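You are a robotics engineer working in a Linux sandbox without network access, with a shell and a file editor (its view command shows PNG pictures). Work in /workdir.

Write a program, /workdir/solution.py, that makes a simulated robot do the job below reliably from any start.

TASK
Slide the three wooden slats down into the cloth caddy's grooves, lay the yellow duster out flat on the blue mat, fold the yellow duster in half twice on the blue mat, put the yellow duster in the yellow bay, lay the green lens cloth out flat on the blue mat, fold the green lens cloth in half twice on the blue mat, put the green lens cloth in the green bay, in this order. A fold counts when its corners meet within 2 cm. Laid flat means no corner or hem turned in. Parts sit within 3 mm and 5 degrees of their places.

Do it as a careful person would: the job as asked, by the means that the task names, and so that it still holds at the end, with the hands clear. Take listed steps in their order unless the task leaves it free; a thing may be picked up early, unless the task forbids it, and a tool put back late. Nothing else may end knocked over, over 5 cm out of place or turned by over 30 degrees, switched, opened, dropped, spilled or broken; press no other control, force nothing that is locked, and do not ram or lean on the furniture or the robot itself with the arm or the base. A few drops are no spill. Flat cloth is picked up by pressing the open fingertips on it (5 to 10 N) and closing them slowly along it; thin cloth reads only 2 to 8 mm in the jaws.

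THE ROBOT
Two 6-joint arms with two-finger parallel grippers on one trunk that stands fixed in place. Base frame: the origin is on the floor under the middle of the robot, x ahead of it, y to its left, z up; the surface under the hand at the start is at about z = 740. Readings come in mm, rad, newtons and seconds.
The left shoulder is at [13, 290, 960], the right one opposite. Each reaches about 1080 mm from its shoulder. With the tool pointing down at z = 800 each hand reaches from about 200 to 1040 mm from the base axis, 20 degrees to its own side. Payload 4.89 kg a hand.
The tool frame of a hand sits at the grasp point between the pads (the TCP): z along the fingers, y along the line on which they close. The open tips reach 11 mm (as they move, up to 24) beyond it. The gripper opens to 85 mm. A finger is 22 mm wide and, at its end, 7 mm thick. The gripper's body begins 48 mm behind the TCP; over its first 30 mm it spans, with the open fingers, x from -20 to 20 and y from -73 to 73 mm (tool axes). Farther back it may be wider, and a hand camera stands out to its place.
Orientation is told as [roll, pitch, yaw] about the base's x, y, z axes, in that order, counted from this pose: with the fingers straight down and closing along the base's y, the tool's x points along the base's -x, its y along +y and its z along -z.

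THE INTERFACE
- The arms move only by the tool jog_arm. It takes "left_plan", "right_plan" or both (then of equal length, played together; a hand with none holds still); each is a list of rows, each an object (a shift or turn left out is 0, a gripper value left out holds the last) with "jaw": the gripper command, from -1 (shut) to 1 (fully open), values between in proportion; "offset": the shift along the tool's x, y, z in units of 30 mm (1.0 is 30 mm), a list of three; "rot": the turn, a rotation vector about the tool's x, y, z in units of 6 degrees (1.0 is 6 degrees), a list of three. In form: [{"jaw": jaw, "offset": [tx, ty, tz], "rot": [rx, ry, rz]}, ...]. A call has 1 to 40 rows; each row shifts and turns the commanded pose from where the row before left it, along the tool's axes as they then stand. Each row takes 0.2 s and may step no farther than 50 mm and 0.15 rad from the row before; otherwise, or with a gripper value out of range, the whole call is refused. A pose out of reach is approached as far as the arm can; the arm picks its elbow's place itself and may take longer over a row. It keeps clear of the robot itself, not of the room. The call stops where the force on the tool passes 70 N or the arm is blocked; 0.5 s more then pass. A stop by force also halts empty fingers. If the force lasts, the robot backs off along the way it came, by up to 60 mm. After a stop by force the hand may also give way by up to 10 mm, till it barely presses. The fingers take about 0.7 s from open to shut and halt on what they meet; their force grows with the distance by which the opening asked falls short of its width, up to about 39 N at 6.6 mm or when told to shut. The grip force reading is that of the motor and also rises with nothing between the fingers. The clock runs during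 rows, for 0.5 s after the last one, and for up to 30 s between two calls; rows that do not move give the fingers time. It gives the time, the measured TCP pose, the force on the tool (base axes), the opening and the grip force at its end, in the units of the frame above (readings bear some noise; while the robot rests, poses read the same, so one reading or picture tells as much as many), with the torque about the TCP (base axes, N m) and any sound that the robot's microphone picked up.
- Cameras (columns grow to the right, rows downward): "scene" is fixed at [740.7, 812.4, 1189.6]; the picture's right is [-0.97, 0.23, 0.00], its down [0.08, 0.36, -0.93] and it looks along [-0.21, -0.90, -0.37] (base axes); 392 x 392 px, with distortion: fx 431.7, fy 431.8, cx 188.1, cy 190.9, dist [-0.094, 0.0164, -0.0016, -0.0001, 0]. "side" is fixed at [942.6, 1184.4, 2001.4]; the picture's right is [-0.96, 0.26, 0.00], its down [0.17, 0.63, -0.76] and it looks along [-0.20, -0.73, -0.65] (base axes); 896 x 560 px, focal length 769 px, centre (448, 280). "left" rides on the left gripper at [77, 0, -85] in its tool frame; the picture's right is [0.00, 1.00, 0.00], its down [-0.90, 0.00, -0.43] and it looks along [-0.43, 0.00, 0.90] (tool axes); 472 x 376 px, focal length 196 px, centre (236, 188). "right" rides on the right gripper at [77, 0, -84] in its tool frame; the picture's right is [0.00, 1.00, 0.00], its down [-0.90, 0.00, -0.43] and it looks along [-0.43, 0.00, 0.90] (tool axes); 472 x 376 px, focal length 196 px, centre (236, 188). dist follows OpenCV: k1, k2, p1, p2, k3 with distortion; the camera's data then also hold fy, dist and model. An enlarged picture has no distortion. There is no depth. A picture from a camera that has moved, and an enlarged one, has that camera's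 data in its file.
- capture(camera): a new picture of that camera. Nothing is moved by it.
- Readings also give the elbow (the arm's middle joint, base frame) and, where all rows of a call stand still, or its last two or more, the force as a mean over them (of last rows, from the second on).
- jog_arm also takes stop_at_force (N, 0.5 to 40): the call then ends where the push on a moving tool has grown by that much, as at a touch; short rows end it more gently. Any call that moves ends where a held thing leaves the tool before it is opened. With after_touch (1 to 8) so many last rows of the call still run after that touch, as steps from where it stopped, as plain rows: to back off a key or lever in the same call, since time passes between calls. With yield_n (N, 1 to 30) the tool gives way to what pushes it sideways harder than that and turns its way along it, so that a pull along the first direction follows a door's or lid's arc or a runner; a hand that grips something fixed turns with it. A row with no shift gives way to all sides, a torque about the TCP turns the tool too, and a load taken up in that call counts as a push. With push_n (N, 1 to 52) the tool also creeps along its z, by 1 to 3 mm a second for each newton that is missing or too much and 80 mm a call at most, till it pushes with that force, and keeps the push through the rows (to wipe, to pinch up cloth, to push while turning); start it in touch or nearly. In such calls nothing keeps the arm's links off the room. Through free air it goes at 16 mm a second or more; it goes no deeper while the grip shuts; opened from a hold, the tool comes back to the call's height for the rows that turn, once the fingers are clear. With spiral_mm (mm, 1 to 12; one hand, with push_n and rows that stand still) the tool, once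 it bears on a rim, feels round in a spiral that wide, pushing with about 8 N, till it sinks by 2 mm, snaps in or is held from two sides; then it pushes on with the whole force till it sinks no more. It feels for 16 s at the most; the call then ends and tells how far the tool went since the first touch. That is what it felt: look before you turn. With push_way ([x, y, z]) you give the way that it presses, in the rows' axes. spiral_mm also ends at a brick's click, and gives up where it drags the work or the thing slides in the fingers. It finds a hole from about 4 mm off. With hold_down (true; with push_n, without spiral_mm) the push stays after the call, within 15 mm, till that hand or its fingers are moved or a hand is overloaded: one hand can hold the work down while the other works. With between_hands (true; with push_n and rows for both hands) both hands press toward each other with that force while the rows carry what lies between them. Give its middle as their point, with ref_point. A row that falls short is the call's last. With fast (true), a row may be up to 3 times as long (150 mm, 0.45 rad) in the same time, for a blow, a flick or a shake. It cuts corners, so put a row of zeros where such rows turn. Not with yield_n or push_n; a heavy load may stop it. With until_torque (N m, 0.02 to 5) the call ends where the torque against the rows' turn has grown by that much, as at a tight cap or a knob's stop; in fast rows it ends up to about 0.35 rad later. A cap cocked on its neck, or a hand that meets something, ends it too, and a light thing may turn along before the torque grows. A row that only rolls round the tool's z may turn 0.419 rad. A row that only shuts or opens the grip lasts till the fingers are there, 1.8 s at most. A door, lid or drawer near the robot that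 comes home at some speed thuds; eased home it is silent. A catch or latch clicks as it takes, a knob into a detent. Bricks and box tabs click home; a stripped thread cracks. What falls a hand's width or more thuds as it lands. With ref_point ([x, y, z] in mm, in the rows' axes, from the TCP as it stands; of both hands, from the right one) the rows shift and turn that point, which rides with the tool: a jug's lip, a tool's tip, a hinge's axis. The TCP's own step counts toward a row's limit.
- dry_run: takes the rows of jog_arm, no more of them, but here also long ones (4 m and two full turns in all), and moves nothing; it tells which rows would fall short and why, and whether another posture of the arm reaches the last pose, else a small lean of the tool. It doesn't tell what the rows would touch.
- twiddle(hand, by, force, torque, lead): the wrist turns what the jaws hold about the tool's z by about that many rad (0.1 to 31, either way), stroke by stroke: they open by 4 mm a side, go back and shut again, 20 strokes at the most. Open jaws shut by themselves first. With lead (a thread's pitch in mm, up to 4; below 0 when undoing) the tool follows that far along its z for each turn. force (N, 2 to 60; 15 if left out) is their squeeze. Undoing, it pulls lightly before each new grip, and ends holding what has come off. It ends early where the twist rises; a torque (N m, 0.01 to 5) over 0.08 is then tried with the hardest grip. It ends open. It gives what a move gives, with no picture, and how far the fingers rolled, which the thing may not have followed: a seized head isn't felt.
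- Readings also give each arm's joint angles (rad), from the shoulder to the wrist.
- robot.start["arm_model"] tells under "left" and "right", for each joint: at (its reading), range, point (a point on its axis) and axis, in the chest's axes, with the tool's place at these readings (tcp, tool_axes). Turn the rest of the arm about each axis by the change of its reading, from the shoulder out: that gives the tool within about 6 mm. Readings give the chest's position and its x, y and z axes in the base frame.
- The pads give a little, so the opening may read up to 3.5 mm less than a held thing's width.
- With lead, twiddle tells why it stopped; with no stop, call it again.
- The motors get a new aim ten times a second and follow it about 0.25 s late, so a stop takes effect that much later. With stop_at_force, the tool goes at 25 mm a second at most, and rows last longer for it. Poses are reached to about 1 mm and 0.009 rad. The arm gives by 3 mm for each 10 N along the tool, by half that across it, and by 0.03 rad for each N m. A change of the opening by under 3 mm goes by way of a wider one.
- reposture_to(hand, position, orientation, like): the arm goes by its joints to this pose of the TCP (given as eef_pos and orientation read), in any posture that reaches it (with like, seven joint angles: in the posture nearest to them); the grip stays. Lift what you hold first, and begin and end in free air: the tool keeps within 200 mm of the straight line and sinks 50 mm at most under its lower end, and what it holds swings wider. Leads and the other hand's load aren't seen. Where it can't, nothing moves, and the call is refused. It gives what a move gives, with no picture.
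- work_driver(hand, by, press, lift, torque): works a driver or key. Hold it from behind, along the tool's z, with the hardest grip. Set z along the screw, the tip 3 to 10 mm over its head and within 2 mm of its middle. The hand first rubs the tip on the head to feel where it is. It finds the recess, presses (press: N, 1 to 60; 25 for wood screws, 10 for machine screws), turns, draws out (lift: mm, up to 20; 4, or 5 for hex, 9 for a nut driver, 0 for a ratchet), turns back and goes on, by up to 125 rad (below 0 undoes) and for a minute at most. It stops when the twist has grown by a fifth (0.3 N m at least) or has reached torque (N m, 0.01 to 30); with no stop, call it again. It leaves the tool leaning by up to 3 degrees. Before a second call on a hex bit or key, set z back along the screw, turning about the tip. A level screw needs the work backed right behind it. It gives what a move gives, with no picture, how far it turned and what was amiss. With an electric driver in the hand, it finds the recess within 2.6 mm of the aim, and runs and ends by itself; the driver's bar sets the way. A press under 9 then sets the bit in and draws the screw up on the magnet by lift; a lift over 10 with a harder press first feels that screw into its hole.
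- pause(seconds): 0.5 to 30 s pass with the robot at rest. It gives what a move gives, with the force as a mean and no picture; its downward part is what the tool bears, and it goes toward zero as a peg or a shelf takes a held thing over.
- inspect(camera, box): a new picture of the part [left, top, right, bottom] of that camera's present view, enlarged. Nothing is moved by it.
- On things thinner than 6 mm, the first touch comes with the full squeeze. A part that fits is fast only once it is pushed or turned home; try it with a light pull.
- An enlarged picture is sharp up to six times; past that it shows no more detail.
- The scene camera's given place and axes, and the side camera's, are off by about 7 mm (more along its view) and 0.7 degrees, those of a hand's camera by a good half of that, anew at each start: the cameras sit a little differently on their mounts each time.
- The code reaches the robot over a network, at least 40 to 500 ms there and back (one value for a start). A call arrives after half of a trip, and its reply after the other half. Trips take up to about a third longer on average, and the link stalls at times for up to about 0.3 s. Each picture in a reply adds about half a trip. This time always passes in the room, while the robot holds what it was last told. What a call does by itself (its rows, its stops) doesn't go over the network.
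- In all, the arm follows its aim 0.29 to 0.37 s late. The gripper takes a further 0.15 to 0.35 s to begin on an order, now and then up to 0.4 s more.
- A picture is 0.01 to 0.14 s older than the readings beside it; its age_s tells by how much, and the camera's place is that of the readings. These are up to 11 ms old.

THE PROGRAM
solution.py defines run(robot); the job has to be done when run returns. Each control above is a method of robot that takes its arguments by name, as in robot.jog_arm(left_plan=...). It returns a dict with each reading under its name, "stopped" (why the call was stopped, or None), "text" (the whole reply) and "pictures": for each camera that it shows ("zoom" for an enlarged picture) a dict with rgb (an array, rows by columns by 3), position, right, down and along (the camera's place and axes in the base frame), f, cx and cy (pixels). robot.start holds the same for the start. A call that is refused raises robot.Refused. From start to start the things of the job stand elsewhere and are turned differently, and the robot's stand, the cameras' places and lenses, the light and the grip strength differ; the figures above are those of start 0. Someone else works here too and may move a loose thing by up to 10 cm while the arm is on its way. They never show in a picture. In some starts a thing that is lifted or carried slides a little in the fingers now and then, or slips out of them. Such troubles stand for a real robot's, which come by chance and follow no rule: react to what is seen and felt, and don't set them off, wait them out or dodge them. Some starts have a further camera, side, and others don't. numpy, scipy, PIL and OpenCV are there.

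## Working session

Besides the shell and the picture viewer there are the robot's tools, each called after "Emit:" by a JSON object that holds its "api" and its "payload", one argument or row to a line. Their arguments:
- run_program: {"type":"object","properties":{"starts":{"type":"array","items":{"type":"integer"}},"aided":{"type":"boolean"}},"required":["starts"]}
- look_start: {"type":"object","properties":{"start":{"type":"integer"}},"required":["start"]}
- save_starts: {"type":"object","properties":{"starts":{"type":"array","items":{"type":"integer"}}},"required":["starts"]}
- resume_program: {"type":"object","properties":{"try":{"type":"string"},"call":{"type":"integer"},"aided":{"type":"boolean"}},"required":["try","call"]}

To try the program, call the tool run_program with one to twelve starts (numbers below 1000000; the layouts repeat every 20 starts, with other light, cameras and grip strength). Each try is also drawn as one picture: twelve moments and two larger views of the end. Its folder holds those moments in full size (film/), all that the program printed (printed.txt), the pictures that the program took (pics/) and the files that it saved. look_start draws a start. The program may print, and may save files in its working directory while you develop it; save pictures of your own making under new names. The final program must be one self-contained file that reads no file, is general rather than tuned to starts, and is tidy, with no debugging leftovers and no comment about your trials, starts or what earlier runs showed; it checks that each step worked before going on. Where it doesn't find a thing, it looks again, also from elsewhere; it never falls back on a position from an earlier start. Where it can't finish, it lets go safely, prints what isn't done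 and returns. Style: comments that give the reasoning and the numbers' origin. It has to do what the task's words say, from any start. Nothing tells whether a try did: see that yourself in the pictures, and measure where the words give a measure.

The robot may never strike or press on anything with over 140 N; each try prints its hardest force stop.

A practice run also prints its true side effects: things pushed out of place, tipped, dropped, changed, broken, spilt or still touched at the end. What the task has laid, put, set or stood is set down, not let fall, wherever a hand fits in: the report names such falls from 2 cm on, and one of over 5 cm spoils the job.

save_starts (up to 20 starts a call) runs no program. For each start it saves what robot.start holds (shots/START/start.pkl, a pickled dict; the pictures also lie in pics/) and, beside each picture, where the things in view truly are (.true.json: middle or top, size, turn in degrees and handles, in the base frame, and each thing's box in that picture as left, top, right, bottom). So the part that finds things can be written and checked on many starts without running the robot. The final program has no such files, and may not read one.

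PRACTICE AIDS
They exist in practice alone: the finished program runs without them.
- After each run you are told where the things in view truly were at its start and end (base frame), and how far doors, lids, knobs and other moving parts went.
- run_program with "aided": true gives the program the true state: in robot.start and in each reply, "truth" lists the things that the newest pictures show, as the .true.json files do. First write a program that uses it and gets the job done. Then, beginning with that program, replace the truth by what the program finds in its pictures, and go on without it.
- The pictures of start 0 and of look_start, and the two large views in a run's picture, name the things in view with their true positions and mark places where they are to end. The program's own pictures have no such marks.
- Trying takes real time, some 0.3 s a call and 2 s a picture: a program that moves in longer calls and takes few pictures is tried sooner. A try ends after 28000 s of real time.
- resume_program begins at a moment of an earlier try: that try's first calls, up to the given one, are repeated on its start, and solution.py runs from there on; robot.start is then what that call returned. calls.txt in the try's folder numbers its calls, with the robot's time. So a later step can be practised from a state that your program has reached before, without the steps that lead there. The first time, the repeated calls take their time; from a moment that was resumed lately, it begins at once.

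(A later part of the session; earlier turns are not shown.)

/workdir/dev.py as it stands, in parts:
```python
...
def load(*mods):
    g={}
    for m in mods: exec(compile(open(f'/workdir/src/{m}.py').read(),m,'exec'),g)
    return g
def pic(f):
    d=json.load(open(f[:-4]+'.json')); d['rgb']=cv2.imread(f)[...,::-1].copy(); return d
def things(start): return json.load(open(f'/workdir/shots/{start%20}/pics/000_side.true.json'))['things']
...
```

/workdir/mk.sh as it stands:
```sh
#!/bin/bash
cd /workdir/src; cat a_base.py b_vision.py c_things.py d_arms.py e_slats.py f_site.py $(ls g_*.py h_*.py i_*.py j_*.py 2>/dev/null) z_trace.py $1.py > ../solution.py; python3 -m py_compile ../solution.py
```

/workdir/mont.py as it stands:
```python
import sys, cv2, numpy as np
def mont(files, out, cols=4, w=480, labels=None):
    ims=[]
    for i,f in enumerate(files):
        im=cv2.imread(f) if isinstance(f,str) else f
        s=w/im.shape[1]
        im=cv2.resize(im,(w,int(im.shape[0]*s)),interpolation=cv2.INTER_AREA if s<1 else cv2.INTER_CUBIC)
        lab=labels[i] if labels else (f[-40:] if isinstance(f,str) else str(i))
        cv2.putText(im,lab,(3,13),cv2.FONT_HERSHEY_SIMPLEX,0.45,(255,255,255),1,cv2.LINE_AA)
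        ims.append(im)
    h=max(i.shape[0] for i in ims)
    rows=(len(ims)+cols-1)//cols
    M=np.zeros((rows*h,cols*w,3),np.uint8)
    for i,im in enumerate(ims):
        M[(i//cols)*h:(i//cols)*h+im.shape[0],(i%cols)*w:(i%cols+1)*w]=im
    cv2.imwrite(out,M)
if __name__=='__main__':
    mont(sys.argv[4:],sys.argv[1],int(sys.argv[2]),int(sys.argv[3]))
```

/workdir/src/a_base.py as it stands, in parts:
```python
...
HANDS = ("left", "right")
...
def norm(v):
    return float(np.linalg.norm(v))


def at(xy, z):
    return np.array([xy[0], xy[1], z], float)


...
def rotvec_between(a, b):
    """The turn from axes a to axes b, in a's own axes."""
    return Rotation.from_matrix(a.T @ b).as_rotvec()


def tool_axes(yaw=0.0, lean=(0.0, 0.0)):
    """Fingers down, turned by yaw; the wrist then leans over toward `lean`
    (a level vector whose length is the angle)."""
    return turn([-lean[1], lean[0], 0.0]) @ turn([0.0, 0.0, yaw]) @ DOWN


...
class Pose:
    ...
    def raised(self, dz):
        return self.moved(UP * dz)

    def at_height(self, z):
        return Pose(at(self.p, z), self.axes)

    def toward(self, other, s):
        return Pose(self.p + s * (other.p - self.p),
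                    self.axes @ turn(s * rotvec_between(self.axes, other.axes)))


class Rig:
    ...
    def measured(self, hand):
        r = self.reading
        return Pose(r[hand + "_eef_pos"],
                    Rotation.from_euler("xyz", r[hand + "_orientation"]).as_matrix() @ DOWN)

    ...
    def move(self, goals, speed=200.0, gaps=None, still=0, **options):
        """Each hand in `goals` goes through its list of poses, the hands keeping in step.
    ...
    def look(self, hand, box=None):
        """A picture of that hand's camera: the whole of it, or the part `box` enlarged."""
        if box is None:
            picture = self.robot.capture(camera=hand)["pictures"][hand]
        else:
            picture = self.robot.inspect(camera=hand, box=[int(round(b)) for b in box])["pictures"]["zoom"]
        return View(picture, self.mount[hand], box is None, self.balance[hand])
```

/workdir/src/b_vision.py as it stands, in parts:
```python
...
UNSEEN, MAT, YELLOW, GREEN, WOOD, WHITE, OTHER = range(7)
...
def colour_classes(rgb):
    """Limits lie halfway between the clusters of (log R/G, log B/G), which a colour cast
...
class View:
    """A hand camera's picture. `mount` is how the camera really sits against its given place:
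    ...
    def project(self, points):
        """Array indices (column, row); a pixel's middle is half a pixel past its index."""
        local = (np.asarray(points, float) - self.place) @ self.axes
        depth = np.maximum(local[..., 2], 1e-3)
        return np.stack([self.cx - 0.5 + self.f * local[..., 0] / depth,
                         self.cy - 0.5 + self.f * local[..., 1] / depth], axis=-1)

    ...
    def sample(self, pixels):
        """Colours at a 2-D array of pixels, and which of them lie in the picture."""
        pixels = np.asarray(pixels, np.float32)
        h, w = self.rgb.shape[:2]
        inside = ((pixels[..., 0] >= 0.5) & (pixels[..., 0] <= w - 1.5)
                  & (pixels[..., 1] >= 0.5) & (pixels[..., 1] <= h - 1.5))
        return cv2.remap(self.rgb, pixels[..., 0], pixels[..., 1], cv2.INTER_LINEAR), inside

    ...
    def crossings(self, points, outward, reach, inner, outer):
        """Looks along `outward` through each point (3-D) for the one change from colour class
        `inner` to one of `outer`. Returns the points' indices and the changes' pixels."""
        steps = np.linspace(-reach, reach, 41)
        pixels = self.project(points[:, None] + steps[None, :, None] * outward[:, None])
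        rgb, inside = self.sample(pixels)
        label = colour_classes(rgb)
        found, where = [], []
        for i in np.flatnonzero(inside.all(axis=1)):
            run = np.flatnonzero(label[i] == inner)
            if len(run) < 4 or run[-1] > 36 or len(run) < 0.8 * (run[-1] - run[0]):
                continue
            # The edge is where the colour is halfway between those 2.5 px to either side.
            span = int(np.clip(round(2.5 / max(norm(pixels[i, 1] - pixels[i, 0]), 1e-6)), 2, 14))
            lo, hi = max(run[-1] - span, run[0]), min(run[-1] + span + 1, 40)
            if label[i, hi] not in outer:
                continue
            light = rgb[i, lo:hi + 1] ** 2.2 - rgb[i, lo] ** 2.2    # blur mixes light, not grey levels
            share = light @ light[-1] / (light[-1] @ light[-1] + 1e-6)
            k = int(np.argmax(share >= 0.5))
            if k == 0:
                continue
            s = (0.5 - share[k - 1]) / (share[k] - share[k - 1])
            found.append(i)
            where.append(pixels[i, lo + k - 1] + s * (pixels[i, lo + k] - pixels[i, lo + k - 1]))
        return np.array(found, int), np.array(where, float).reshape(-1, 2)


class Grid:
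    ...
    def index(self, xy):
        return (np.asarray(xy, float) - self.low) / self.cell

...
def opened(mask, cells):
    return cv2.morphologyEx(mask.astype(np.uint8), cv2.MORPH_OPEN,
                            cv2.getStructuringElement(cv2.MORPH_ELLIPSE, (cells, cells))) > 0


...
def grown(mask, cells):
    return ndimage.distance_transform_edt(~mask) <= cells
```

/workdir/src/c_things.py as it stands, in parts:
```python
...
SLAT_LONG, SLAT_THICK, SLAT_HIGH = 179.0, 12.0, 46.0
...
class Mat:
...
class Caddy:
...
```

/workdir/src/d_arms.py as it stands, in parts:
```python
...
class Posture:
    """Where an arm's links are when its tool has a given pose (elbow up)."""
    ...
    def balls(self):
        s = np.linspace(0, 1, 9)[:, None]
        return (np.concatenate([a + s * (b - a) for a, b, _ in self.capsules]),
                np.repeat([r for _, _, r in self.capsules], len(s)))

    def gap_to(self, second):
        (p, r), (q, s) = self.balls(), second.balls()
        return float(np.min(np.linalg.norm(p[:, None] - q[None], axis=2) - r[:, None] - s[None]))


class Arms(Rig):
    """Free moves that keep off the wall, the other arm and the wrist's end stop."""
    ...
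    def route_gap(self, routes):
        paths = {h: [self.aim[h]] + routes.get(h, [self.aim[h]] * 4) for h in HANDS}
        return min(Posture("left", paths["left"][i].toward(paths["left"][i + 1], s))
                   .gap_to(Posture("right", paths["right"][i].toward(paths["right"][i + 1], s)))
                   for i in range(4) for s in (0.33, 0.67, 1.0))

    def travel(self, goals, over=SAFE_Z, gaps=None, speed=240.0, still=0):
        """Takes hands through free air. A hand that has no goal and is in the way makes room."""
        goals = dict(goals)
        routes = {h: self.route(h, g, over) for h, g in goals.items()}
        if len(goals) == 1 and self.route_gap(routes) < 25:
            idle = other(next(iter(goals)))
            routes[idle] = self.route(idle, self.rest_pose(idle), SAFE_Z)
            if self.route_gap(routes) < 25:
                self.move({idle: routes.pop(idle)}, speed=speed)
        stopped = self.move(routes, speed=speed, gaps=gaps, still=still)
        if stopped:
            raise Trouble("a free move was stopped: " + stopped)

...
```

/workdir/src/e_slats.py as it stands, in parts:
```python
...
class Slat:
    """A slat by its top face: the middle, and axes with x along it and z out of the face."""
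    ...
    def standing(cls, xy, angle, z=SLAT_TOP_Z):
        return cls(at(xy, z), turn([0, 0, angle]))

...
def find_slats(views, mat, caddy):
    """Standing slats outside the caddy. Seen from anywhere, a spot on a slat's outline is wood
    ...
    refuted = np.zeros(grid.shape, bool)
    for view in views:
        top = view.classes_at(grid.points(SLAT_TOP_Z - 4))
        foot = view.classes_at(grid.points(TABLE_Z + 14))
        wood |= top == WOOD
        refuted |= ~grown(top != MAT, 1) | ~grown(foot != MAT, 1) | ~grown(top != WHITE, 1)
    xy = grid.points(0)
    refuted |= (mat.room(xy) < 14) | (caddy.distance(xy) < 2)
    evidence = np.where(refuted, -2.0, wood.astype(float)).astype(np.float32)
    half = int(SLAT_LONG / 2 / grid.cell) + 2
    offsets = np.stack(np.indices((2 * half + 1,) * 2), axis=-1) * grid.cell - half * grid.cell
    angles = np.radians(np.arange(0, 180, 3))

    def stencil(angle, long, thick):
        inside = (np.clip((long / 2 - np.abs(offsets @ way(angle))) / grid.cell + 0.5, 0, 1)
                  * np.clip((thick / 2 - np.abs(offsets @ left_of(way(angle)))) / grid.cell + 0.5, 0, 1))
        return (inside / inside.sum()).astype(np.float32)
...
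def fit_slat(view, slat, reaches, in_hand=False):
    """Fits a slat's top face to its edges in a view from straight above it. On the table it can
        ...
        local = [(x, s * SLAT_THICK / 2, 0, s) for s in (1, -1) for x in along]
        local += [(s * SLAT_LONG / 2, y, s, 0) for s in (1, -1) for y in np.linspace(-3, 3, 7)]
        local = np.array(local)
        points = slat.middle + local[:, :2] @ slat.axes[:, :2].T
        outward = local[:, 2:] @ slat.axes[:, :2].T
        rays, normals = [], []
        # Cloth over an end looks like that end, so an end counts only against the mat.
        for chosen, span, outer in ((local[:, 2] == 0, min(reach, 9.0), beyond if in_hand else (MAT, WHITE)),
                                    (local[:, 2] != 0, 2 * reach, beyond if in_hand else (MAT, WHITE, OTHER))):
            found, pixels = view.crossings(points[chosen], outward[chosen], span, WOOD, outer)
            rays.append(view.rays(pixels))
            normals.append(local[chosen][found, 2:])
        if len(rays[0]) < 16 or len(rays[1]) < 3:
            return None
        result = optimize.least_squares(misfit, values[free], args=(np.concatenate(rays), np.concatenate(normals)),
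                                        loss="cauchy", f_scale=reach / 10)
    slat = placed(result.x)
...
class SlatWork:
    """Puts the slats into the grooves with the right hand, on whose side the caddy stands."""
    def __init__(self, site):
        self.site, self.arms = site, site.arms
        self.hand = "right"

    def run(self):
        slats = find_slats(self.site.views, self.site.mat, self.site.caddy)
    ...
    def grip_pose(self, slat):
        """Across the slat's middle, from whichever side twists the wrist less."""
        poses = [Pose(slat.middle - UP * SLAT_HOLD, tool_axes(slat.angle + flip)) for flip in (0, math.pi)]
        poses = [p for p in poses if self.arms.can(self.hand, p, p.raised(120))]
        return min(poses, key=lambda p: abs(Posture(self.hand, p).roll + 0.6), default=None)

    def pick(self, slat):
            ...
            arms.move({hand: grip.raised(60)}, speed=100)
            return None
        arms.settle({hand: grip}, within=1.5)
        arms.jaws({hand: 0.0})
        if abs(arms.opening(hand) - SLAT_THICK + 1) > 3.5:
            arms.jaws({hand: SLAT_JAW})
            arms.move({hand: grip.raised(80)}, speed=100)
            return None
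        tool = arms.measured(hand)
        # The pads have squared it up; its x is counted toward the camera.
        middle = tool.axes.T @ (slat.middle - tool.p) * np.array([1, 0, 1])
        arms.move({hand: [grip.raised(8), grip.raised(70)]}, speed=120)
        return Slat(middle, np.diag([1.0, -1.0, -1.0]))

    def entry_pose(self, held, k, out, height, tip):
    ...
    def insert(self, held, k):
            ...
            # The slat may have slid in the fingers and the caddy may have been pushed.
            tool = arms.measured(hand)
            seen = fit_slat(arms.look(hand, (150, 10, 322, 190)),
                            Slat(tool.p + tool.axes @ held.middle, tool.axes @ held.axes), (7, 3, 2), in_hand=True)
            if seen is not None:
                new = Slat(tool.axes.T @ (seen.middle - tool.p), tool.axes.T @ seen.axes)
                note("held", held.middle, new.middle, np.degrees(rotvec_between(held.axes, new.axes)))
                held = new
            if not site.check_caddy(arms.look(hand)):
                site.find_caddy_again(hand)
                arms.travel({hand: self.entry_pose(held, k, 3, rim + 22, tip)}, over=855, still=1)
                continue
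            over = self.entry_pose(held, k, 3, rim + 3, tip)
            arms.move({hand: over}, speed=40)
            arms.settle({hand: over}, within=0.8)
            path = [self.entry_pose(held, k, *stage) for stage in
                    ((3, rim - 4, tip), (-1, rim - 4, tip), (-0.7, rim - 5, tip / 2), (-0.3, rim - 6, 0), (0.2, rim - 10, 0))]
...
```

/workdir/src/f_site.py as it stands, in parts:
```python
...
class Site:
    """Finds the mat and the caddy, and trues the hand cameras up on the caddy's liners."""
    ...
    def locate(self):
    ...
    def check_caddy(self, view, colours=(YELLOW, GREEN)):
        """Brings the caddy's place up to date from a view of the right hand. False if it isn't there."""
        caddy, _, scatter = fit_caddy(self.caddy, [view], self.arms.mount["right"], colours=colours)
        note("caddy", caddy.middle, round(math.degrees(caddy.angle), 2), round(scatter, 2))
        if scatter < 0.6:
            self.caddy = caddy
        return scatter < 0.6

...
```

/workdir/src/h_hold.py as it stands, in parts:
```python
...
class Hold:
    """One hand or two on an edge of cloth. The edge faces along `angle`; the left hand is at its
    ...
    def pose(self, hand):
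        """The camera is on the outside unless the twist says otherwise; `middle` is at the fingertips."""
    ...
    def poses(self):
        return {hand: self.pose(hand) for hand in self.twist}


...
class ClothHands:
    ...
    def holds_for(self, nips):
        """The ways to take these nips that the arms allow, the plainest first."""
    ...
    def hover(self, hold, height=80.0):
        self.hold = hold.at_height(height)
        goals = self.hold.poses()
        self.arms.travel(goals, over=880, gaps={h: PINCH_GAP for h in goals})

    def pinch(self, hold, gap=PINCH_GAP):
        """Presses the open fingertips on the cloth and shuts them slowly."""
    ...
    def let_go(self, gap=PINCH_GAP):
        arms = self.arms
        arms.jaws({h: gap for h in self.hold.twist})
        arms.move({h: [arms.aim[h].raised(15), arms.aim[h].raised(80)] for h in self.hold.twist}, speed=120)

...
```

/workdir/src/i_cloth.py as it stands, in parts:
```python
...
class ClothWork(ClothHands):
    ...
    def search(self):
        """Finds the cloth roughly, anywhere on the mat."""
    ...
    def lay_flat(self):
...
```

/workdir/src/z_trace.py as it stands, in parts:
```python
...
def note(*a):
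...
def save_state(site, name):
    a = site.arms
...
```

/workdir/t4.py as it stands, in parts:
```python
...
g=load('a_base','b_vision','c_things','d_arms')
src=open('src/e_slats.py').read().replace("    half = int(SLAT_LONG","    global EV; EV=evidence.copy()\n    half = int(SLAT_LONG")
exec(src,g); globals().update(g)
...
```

```bash
cd /workdir; cat > t7.py <<'E'
from dev import *
import time, types
g=load('a_base','b_vision','c_things','d_arms','e_slats','f_site'); g['note']=print; globals().update(g)
np.set_printoptions(precision=2,suppress=True)
rob=types.SimpleNamespace(start=pickle.load(open('shots/0/start.pkl','rb')))
for s in range(20):
    T=things(s); m=[t for t in T if t['name']=='blue mat'][0]
    arms=Arms(rob); site=Site(arms); mat=Mat.__new__(Mat); mat.middle=np.array(m['top'][:2]); mat.long,mat.wide=1300,540; mat.along=np.array([0,1.]); mat.across=np.array([1.,0]); site.mat=arms.mat=mat
    w=SlatWork(site); out=[]
    for t in T:
        if t['name']=='caddy slat':
            sl=Slat.standing(t['centre'][:2],math.radians(t['yaw'])); p=w.grip_pose(sl)
            out.append((t['centre'][:2],t['yaw'],None if p is None else round(Posture('right',p).spare)))
    print(s,m['top'][:2],[t['centre'][:2] for t in T if t['name']=='cloth caddy'],out)
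E
python3 t7.py; grep '#' runs/007_start10/log.txt | cut -c1-200; tail -3 runs/007_start10/log.txt | cut -c1-200
```

```text
0 [670.0, 100.0] [[635.0, -200.0]] [([497.0, 8.0], -134.0, 304), ([701.0, 105.0], 88.0, 85), ([633.0, 29.0], 88.0, 186)]
1 [720.0, 50.0] [[675.0, -200.0]] [([531.0, 82.0], -120.0, 226), ([659.0, 37.0], -116.0, 160), ([820.0, 39.0], -131.0, 25)]
2 [570.0, 100.0] [[540.0, -180.0]] [([426.0, 74.0], -88.0, 301), ([481.0, 123.0], 89.0, 228), ([565.0, 75.0], 111.0, 207)]
3 [520.0, 50.0] [[460.0, -223.0]] [([342.0, 32.0], 82.0, 306), ([452.0, 9.0], -101.0, 335), ([613.0, -10.0], -82.0, 226)]
4 [470.0, 100.0] [[426.0, -172.0]] [([611.0, 11.0], 10.0, 215), ([298.0, 120.0], 83.0, 326), ([531.0, 108.0], 174.0, 207)]
5 [470.0, 100.0] [[421.0, -184.0]] [([308.0, 53.0], 140.0, 307), ([407.0, 28.0], -91.0, 341), ([490.0, 63.0], 104.0, 269)]
6 [470.0, 100.0] [[435.0, -200.0]] [([283.0, -9.0], -131.0, 238), ([584.0, 99.0], 97.0, 176), ([431.0, 5.0], 73.0, 338)]
7 [570.0, 100.0] [[532.0, -201.0]] [([404.0, 54.0], 107.0, 331), ([494.0, 43.0], -80.0, 281), ([652.0, 94.0], 3.0, 129)]
8 [570.0, 100.0] [[520.0, -157.0]] [([393.0, 74.0], 116.0, 320), ([581.0, 75.0], 176.0, 196), ([640.0, -5.0], -13.0, 201)]
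9 [570.0, 100.0] [[527.0, -196.0]] [([347.0, 124.0], -84.0, 301), ([638.0, 68.0], -69.0, 157), ([440.0, 93.0], -120.0, 277)]
10 [520.0, 50.0] [[498.0, -216.0]] [([599.0, -83.0], -1.0, 280), ([323.0, 125.0], -115.0, 311), ([503.0, 83.0], 148.0, 245)]
11 [520.0, 100.0] [[485.0, -200.0]] [([332.0, 123.0], -132.0, 309), ([459.0, 46.0], -90.0, 302), ([548.0, 18.0], -54.0, 259)]
12 [470.0, 100.0] [[435.0, -200.0]] [([285.0, 35.0], 94.0, 280), ([549.0, 11.0], -114.0, 263), ([419.0, 45.0], -109.0, 329)]
13 [670.0, 100.0] [[635.0, -200.0]] [([465.0, 28.0], -93.0, 312), ([629.0, 1.0], -83.0, 207), ([535.0, 79.0], -100.0, 226)]
14 [570.0, 100.0] [[535.0, -200.0]] [([462.0, -59.0], -11.0, 313), ([495.0, 155.0], -93.0, 193), ([610.0, 99.0], 47.0, 158)]
15 [670.0, 100.0] [[635.0, -200.0]] [([742.0, 47.0], 98.0, 87), ([484.0, 100.0], 109.0, 244), ([630.0, 61.0], -84.0, 168)]
16 [670.0, 100.0] [[648.0, -171.0]] [([546.0, 68.0], -102.0, 226), ([785.0, -13.0], 172.0, 82), ([697.0, 108.0], 52.0, 86)]
17 [470.0, 100.0] [[452.0, -163.0]] [([340.0, 86.0], -90.0, 338), ([421.0, 128.0], 117.0, 259), ([571.0, 24.0], -26.0, 238)]
18 [620.0, 50.0] [[565.0, -237.0]] [([463.0, -9.0], -53.0, 341), ([578.0, 35.0], -81.0, 225), ([702.0, -34.0], -48.0, 165)]
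19 [470.0, 50.0] [[435.0, -250.0]] [([303.0, 49.0], 48.0, 301), ([403.0, -38.0], -82.0, 286), ([496.0, -25.0], -73.0, 328)]
#t=39 calibrated right [ 498.6 -215.7] 0.81 [-0.2  2.1  7.2] [ 0.1 -0.1 -0.1] 0.23
#t=39 calibrated left [ 498.6 -215.7] 0.81 [ 5.  -2.2  0.3] [ 0.1 -0.1 -0. ] 0.42
#t=57 caddy [ 498.4 -215.6] 0.76 0.15
#t=67 seat 1 -0.0 False
#t=87 caddy [ 500.1 -214.7] 0.95 0.21
#t=97 seat 0 -0.2 False
   t=105.5 w=182 r n23 p[340.5 160.7 959.8] e[ 0.7 -0.9 -0.2] F[ 0.4 -0.3 -0.5] o33.6 |   
   t=108.7 w=188 l n11 p[ 423.8  206.9 1120.5] e[-6.2  6.9  0.5] F[ 0.3 -0.1  0.8] o85.5 | r n11 p[ 431.  -199.6 1121.1] e[1.  0.4 1.1] F[ 0.7 -0.4 -0.2] o85.1 |   
   t=111.4 w=194 l n8 p[ 644.3  210.9 1122. ] e[-5.7 10.9  2. ] F[0.  1.  0.1] o85.5 | r n8 p[ 649.1 -200.  1119.3] e[-0.9  0.  -0.7] F[ 0.   0.5 -0.8] o85.1 |   
```

```bash
cd /workdir; P=runs/007_start10/pics; ls $P/*.png | tail -9 | xargs -n1 basename | tr '\n' ' '; python3 mont.py v/a.png 3 472 $(ls $P/*.png | tail -5) runs/007_start0/pics/037_zoom.png; grep -n " l n" runs/007_start10/log.txt | cut -c1-260
```

```text
054_zoom.png 057_zoom.png 064_zoom.png 065_right.png 079_zoom.png 081_left.png 082_right.png 085_left.png 086_right.png 1:   t=2.5 w=3 l n8 p[ 400.5  200.5 1119.8] e[ 0.5  0.5 -0.2] F[-0.5  0.1 -0.7] o85.5 | r n8 p[ 400.2 -200.7 1120.1] e[ 0.2 -0.7  0.1] F[ 0.8 -0.2 -0.9] o85.3 |   
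2:   t=5.3 w=9 l n9 p[ 690.5  200.8 1119.6] e[ 0.5  0.8 -0.4] F[-0.1  0.2 -1.5] o85.5 | r n9 p[ 689.8 -199.9 1120.1] e[-0.2  0.1  0.1] F[-0.2  0.1 -1.1] o85.3 |   
4:   t=12.0 w=20 l n15 p[ 496.8 -255.8  952.1] e[1.6 5.7 3.1] F[ 0.3  0.1 -0.5] o85.5 |   left hand out of reach, approached as far as the arm can: row 13 (row 13: the arm would meet the other arm; sh
6:   t=17.5 w=29 l n15 p[ 474.2 -210.2 1041.3] e[1.8 5.8 2.3] F[ 0.3 -0.3 -0.2] o85.5 |   
7:   t=21.9 w=35 l n17 p[ 417.2  485.7 1081.1] e[-12.8   5.7   1.1] F[0.1 0.5 1. ] o85.5 |   
49:   t=108.7 w=188 l n11 p[ 423.8  206.9 1120.5] e[-6.2  6.9  0.5] F[ 0.3 -0.1  0.8] o85.5 | r n11 p[ 431.  -199.6 1121.1] e[1.  0.4 1.1] F[ 0.7 -0.4 -0.2] o85.1 |   
50:   t=111.4 w=194 l n8 p[ 644.3  210.9 1122. ] e[-5.7 10.9  2. ] F[0.  1.  0.1] o85.5 | r n8 p[ 649.1 -200.  1119.3] e[-0.9  0.  -0.7] F[ 0.   0.5 -0.8] o85.1 |   
```

View /workdir/v/a.png

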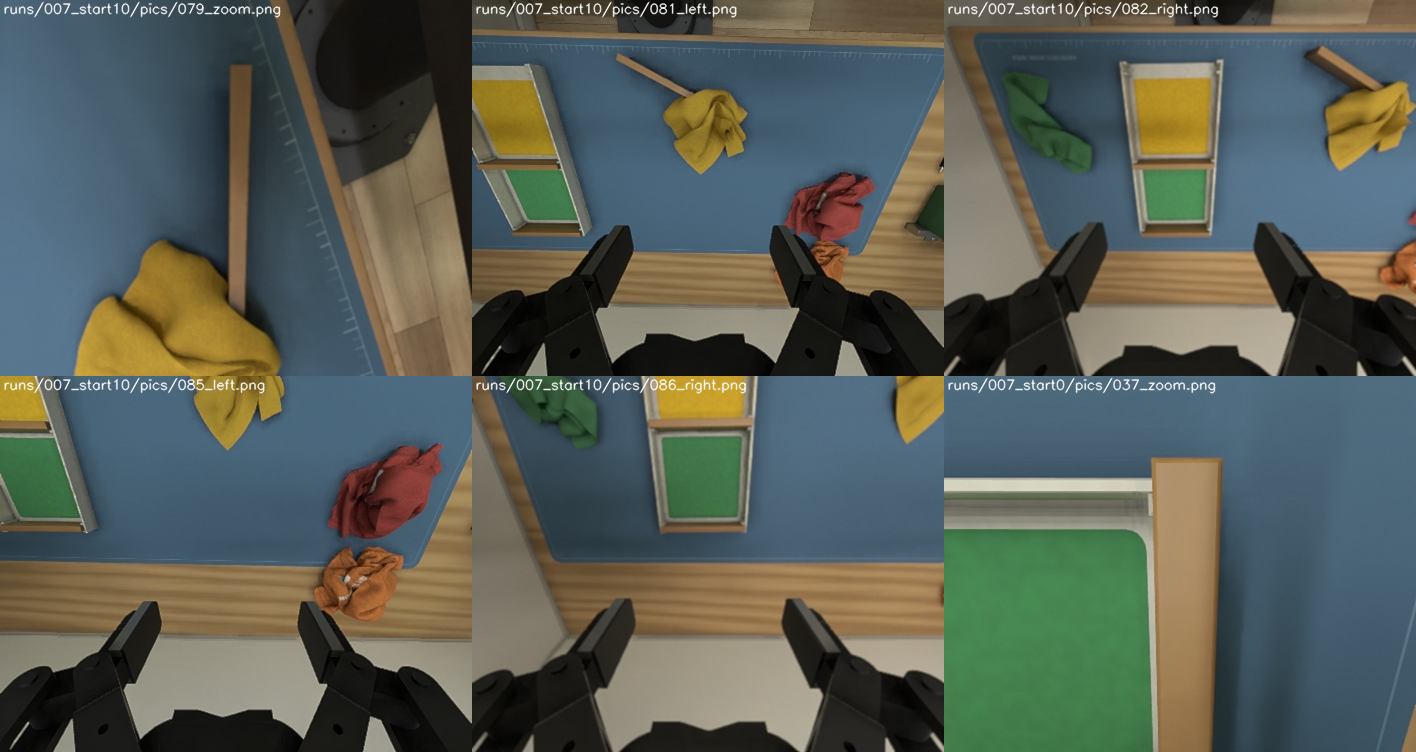

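```bash
cd /workdir; cat > t7.py <<'E'
from dev import *
import time, types
g=load('a_base','b_vision','c_things','d_arms','e_slats','f_site'); g['note']=print; globals().update(g)
np.set_printoptions(precision=2,suppress=True)
L=Posture('left',Pose([496.8,-255.8,952.1],tool_axes(-math.pi/2))); R=Posture('right',Pose([690,-200,1120],tool_axes()))
print(L.gap_to(R))
(p,r),(q,s)=L.balls(),R.balls(); D=np.linalg.norm(p[:,None]-q[None],axis=2)-r[:,None]-s[None]; i,j=np.unravel_index(D.argmin(),D.shape); print(i//9,i%9,j//9,j%9)
mounts={'right':np.r_[-0.2,2.1,7.2,np.radians([.1,-.1,-.1])],'left':np.r_[5,-2.2,.3,np.radians([.1,-.1,0])]}
P='runs/007_start10/pics/'
views=[View(pic(P+f'{n}_{h}.png'),mounts[h],True) for n,h in (('081','left'),('082','right'),('085','left'),('086','right'))]
mat=Mat(views); caddy=Caddy([501,-214],0.015)
for s in find_slats(views,mat,caddy): print(s.middle,np.degrees(s.angle),s.covered)
views=[View(pic(f),mounts['left' if 'left' in f else 'right'],True) for f in sorted(glob.glob(P+'0[012]*t.png')) if '000' not in f]
ss=find_slats(views,mat,caddy)
for s in ss: print(s.middle,np.degrees(s.angle),s.covered)
v=View(pic(P+'079_zoom.png'),mounts['right'],False)
for s in ss+[Slat.standing([323,125],math.radians(65))]:
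    r=fit_slat(v,s,(12,5,3)); print(r and r.middle)
E
python3 t7.py; grep -h -o "left hand out of reach.*" runs/007_start10/log.txt runs/008_start0/log.txt; grep -l "meet" runs/*/log.txt
```

```text
45.88392018638062
5 0 6 0
[321.5 120.5 786. ] 66.0 0.16121941804885864
[765.5 540.5 786. ] 89.99999999999999 0.16131281852722168
[501.5  87.5 786. ] 147.0 0.0011795759201049805
[600.5 -80.5 786. ] 177.0 0.00848078727722168
[321.5 120.5 786. ] 66.0 0.14719265699386597
None
None
None
[324.25 125.26 786.  ]
left hand out of reach, approached as far as the arm can: row 13 (row 13: the arm would meet the other arm; sh
left hand out of reach, approached as far as the arm can: row 1 (row 1: the arm can't take that pose from this
runs/007_start10/log.txt
```

```bash
cd /workdir; python3 - <<'E'
s=open('src/b_vision.py').read()
old=s[s.index("            run = np.flatnonzero(label[i] == inner)"):s.index("            light = rgb[i, lo:hi + 1]")]
new='''            edges = np.flatnonzero(np.diff(np.r_[0, label[i] == inner, 0]))
            runs = [(a, b - 1) for a, b in zip(edges[::2], edges[1::2]) if b - a >= 4 and b <= 37]
            if not runs:
                continue
            first, last = min(runs, key=lambda run: abs(run[1] - 20))
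            # The edge is where the colour is halfway between those 2.5 px to either side.
            span = int(np.clip(round(2.5 / max(norm(pixels[i, 1] - pixels[i, 0]), 1e-6)), 2, 14))
            lo, hi = max(last - span, first), min(last + span + 1, 40)
            if label[i, hi] not in outer:
                continue
'''
s=s.replace(old,new).replace("for the one change from colour class","for the nearest change from colour class")
open('src/b_vision.py','w').write(s)
s=open('src/e_slats.py').read()
s=s.replace('''    evidence = np.where(refuted''','''    # Anything wood-coloured that is much broader than a slat is something else.
    refuted |= grown(opened(wood & ~refuted, 13), 4)
    evidence = np.where(refuted''')
s=s.replace("(local[:, 2] != 0, 2 * reach, beyond if in_hand else (MAT, WHITE, OTHER))","(local[:, 2] != 0, reach * (1 if in_hand else 2), beyond if in_hand else (MAT, WHITE, OTHER))")
s=s.replace('''        arms.move({hand: [grip.raised(8), grip.raised(70)]}, speed=120)
        return Slat(middle, np.diag([1.0, -1.0, -1.0]))
''','''        held = Slat(middle, np.diag([1.0, -1.0, -1.0]))
        # How it looks now, while it still stands, is the yardstick for any sliding later.
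        seen = self.see_in_hand(held)
        self.bias = np.zeros(3) if seen is None else np.clip(seen.middle - held.middle, -4, 4)
        note("bias", seen and self.bias)
        arms.move({hand: [grip.raised(8), grip.raised(70)]}, speed=120)
        return held

    def see_in_hand(self, held):
        tool = self.arms.measured(self.hand)
        view = self.arms.look(self.hand, (140, 0, 332, 190))
        for slid in (0, 12, -12):
            guess = Slat(tool.p + tool.axes @ (held.middle + (slid, 0, 0)), tool.axes @ held.axes)
            seen = fit_slat(view, guess, (8, 3, 2), in_hand=True)
            if seen is not None:
                return Slat(tool.axes.T @ (seen.middle - tool.p), tool.axes.T @ seen.axes)
        return None
''')
old=s[s.index("            tool = arms.measured(hand)\n            seen = fit_slat(arms.look(hand, (150, 10"):s.index("            if not site.check_caddy(arms.look(hand))")]
s=s.replace(old,'''            seen = self.see_in_hand(held)
            note("held", seen and (seen.middle - self.bias - held.middle, np.degrees(rotvec_between(held.axes, seen.axes))))
''')
s=s.replace('''        self.hand = "right"
''','''        self.hand = "right"
        self.bias = np.zeros(3)
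''')
open('src/e_slats.py','w').write(s)
s=open('src/z_trace.py').read()
s=s.replace("l[:110]","l[:260]")
open('src/z_trace.py','w').write(s)
E
python3 t7.py | tail -8
cat > src/exp5.py <<'E'
def rows_for(arms, poses):
    plans={}
    for h,ps in poses.items():
        now=arms.aim[h]; rows=[]
        for nxt in ps:
            rows.append(dict(offset=(now.axes.T@(nxt.p-now.p)/30).tolist(), rot=(rotvec_between(now.axes,nxt.axes)/math.radians(6)).tolist())); now=nxt
        plans[h+'_plan']=rows
    return plans
def run(robot):
    arms=Arms(robot)
    H=Hold([560,130,900],0,320,{'left':0,'right':0},{'left':0,'right':0})
    arms.travel(H.poses(),gaps={'left':30,'right':30})
    first=True
    for ang in (0,0.8,-0.8,1.57,-1.57):
      for lean in (0,0.2,0.4):
        for tw in ((0,0),(0.7,-0.7),(1.5,1.5),(math.pi,0)):
            hs=[H.but(angle=ang,lean={'left':lean,'right':lean},twist=dict(zip(HANDS,tw)),span=s,middle=np.array([560,130,760.])) for s in range(320,10,-10)]
            pre=[H.toward(hs[0],0.5)]
            r=robot.dry_run(**rows_for(arms,{h:[x.pose(h) for x in pre+hs] for h in HANDS}))
            if first: print(r.keys(), r['text'][:900]); first=False
            import re
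            m=re.search(r'rows? (\d+)',r['text'])
            k=int(m.group(1))-2 if m else None
            if k is None or k<0: note(ang,lean,tw,r['text'][:200]); continue
            p=hs[min(k,len(hs)-1)].poses()
            note(ang,lean,np.round(tw,1),'span',hs[k].span,'gap',round(Posture('left',p['left']).gap_to(Posture('right',p['right']))),re.findall(r'row \d+: ([^;)]*)',r['text'])[:1])
E
./mk.sh exp5
```

```text
[321.5 120.5 786. ] 66.0 0.16121941804885864
[501.5  87.5 786. ] 147.0 0.0011795759201049805
[600.5 -80.5 786. ] 177.0 0.00848078727722168
[321.5 120.5 786. ] 66.0 0.14719265699386597
None
None
None
[324.25 125.26 786.  ]
```

Emit:
{"api": "run_program", "payload": {
  "starts": [0]
}}

```text
start 0: the program ran to its end; ended at 17 s after 61 calls; force stops 0; side effects: none; picture: runs/009_start0/film.png
truly, at the start (base frame, mm): cloth caddy middle [635.0, -200.0, 760.0], turned -90.0 degrees; caddy slat middle [497.0, 8.0, 763.0], turned -134.0 degrees; caddy slat middle [701.0, 105.0, 763.0], turned 88.0 degrees; caddy slat middle [633.0, 29.0, 763.0], turned 88.0 degrees; yellow duster middle [554.0, 263.0, 754.0]; blue mat top [670.0, 100.0, 740.0], turned 90.0 degrees; yellow bay top [541.0, -200.0, 744.0], turned 0.0 degrees; green lens cloth middle [592.0, -436.0, 756.0]; green bay top [729.0, -200.0, 744.0], turned 0.0 degrees
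truly, at the end (base frame, mm): cloth caddy middle [635.0, -200.0, 760.0], turned -90.0 degrees; caddy slat middle [497.0, 8.0, 763.0], turned -134.0 degrees; caddy slat middle [701.0, 105.0, 763.0], turned 88.0 degrees; caddy slat middle [633.0, 29.0, 763.0], turned 88.0 degrees; yellow duster middle [554.0, 263.0, 754.0]; blue mat top [670.0, 100.0, 740.0], turned 90.0 degrees; yellow bay top [541.0, -200.0, 744.0], turned 0.0 degrees; green lens cloth middle [592.0, -436.0, 756.0]; green bay top [729.0, -200.0, 744.0], turned 0.0 degrees; red t-shirt middle [756.0, 582.0, 774.0]
dict_keys(['stopped', 'text', 'every row is in reach', 'pictures']) every row is in reach
```

```bash
cd /workdir; grep '#' runs/009_start0/log.txt | cut -c6-150 | sed 's/the arm would meet //; s/every row is in reach/ok/' | tr '\n' ';'; cat >> t7.py <<'E'
s=ss[2]
for reach in (12,):
    local=np.array([(sg*SLAT_LONG/2,0,sg,0) for sg in (1,-1)])
    pts=s.middle+local[:,:2]@s.axes[:,:2].T; out=local[:,2:]@s.axes[:,:2].T
    px=v.project(pts[:,None]+np.linspace(-24,24,41)[None,:,None]*out[:,None]); rgb,ins=v.sample(px); print(colour_classes(rgb),ins.all(1),px[:,20])
    px=v.project((s.middle-40*s.axes[:,0])[None,None]+np.linspace(-15,15,41)[None,:,None]*s.axes[:,1]); rgb,ins=v.sample(px); print(colour_classes(rgb))
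E
python3 t7.py | tail -5
```

```text
0 0 (0, 0) ok;0 0 (0.7, -0.7) ok;0 0 (1.5, 1.5) ok;0 0 (3.141592653589793, 0) ok;0 0.2 (0, 0) ok;0 0.2 (0.7, -0.7) ok;0 0.2 (1.5, 1.5) ok;0 0.2 (3.141592653589793, 0) ok;0 0.4 (0, 0) ok;0 0.4 (0.7, -0.7) ok;0 0.4 (1.5, 1.5) ok;0 0.4 (3.141592653589793, 0) ok;0.8 0 [0 0] span 80 gap -53 ['the other arm'];0.8 0 (0.7, -0.7) ok;0.8 0 [1.5 1.5] span 30 gap -62 ['the other arm'];0.8 0 (3.141592653589793, 0) ok;0.8 0.2 (0, 0) ok;0.8 0.2 (0.7, -0.7) ok;0.8 0.2 [1.5 1.5] span 40 gap -63 ['the other arm'];0.8 0.2 (3.141592653589793, 0) ok;0.8 0.4 (0, 0) ok;0.8 0.4 (0.7, -0.7) ok;0.8 0.4 [1.5 1.5] span 320 gap 199 ['joint 6 at its end (1 is at the shoulder'];0.8 0.4 (3.141592653589793, 0) ok;-0.8 0 [0 0] span 90 gap -60 ['the other arm'];-0.8 0 [ 0.7 -0.7] span 90 gap -39 ['the other arm'];-0.8 0 (1.5, 1.5) ok;-0.8 0 [3.1 0. ] span 90 gap -69 ['the other arm'];-0.8 0.2 (0, 0) ok;-0.8 0.2 (0.7, -0.7) ok;-0.8 0.2 (1.5, 1.5) ok;-0.8 0.2 (3.141592653589793, 0) ok;-0.8 0.4 (0, 0) ok;-0.8 0.4 (0.7, -0.7) ok;-0.8 0.4 (1.5, 1.5) ok;-0.8 0.4 (3.141592653589793, 0) ok;1.57 0 [0 0] span 140 gap -14 ['the other arm'];1.57 0 (0.7, -0.7) ok;1.57 0 [1.5 1.5] span 320 gap 137 ['joint 6 at its end (1 is at the shoulder'];1.57 0 [3.1 0. ] span 320 gap 129 ['joint 6 at its end (1 is at the shoulder'];1.57 0.2 [0 0] span 30 gap -57 ['the other arm'];1.57 0.2 (0.7, -0.7) ok;1.57 0.2 [1.5 1.5] span 80 gap -58 ['the other arm'];1.57 0.2 [3.1 0. ] span 320 gap 121 ['joint 6 at its end (1 is at the shoulder'];1.57 0.4 [0 0] span 320 gap 122 ['joint 3 at its end (1 is at the shoulder'];1.57 0.4 (0.7, -0.7) ok;1.57 0.4 [1.5 1.5] span 320 gap 0 ['joint 6 at its end (1 is at the shoulder'];1.57 0.4 [3.1 0. ] span 320 gap 122 ['joint 6 at its end (1 is at the shoulder'];-1.57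 0 (0, 0) ok;-1.57 0 (0.7, -0.7) ok;-1.57 0 (1.5, 1.5) ok;-1.57 0 (3.141592653589793, 0) ok;-1.57 0.2 (0, 0) ok;-1.57 0.2 [ 0.7 -0.7] span 110 gap -9 ['the other arm'];-1.57 0.2 (1.5, 1.5) ok;-1.57 0.2 (3.141592653589793, 0) ok;-1.57 0.4 (0, 0) ok;-1.57 0.4 [ 0.7 -0.7] span 30 gap -23 ['the other arm'];-1.57 0.4 (1.5, 1.5) ok;-1.57 0.4 (3.141592653589793, 0) ok; [4 4 4 4 4 4 4 4 4 4 4 4 4 4 4 4 6 1 1 1 1 1 1 1 1 1 1 1 1 1 1 1 1 1 1 1
  1 1 1 1 6]] [ True False] [[238.27 343.01]
 [238.12  52.74]]
[[1 1 1 1 1 1 1 1 1 1 1 1 6 4 4 4 4 4 4 4 4 4 4 4 4 4 4 4 4 6 6 1 1 1 1 1
  1 1 1 1 1]]
```

```bash
cd /workdir; python3 - <<'E'
s=open('src/b_vision.py').read()
s=s.replace('''        label = colour_classes(rgb)
        found, where = [], []
        for i in np.flatnonzero(inside.all(axis=1)):''','''        label = np.where(inside, colour_classes(rgb), UNSEEN)
        found, where = [], []
        for i in np.flatnonzero(inside[:, 20]):''')
open('src/b_vision.py','w').write(s)
s=open('src/d_arms.py').read()
s=s.replace("self.route_gap(routes) < 25","self.route_gap(routes) < 60")
open('src/d_arms.py','w').write(s)
E
python3 t7.py | sed -n '9,12p'
cat > src/exp6.py <<'E'
def snap(work):
    work.arms.robot.capture(camera='scene')
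def run(robot):
    import traceback
    arms=Arms(robot); site=Site(arms)
    site.locate()
    SlatWork(site).run()
    save_state(site,'slats'); note('SLATS DONE')
    w=ClothWork(site,YELLOW)
    try: o=w.lay_flat(); note('FLAT yellow')
    except Trouble as e: note('TROUBLE',e); o=w.look()
    # out of the way
    for hold in w.holds_for([Nip(o.middle,(1,0))]):
        if 'left' in hold.twist: break
    w.hover(hold); w.pinch(hold)
    bay=site.caddy.bay(YELLOW)
    w.go([hold.at_height(260),hold.at_height(260).but(middle=at(bay,1000)),hold.but(middle=at(bay,810))],speed=200); w.let_go()
    w=ClothWork(site,GREEN)
    try: o=w.lay_flat(); note('FLAT green')
    except Trouble as e: note('TROUBLE',e)
E
./mk.sh exp6
```

```text
[324.25 125.26 786.  ]
[324.25 125.26 786.  ]
[[2 2 2 2 2 2 2 2 2 2 2 2 2 2 2 2 2 2 2 2 2 2 2 2 2 2 2 2 2 2 2 2 2 2 2 2
  2 2 2 2 2]
```

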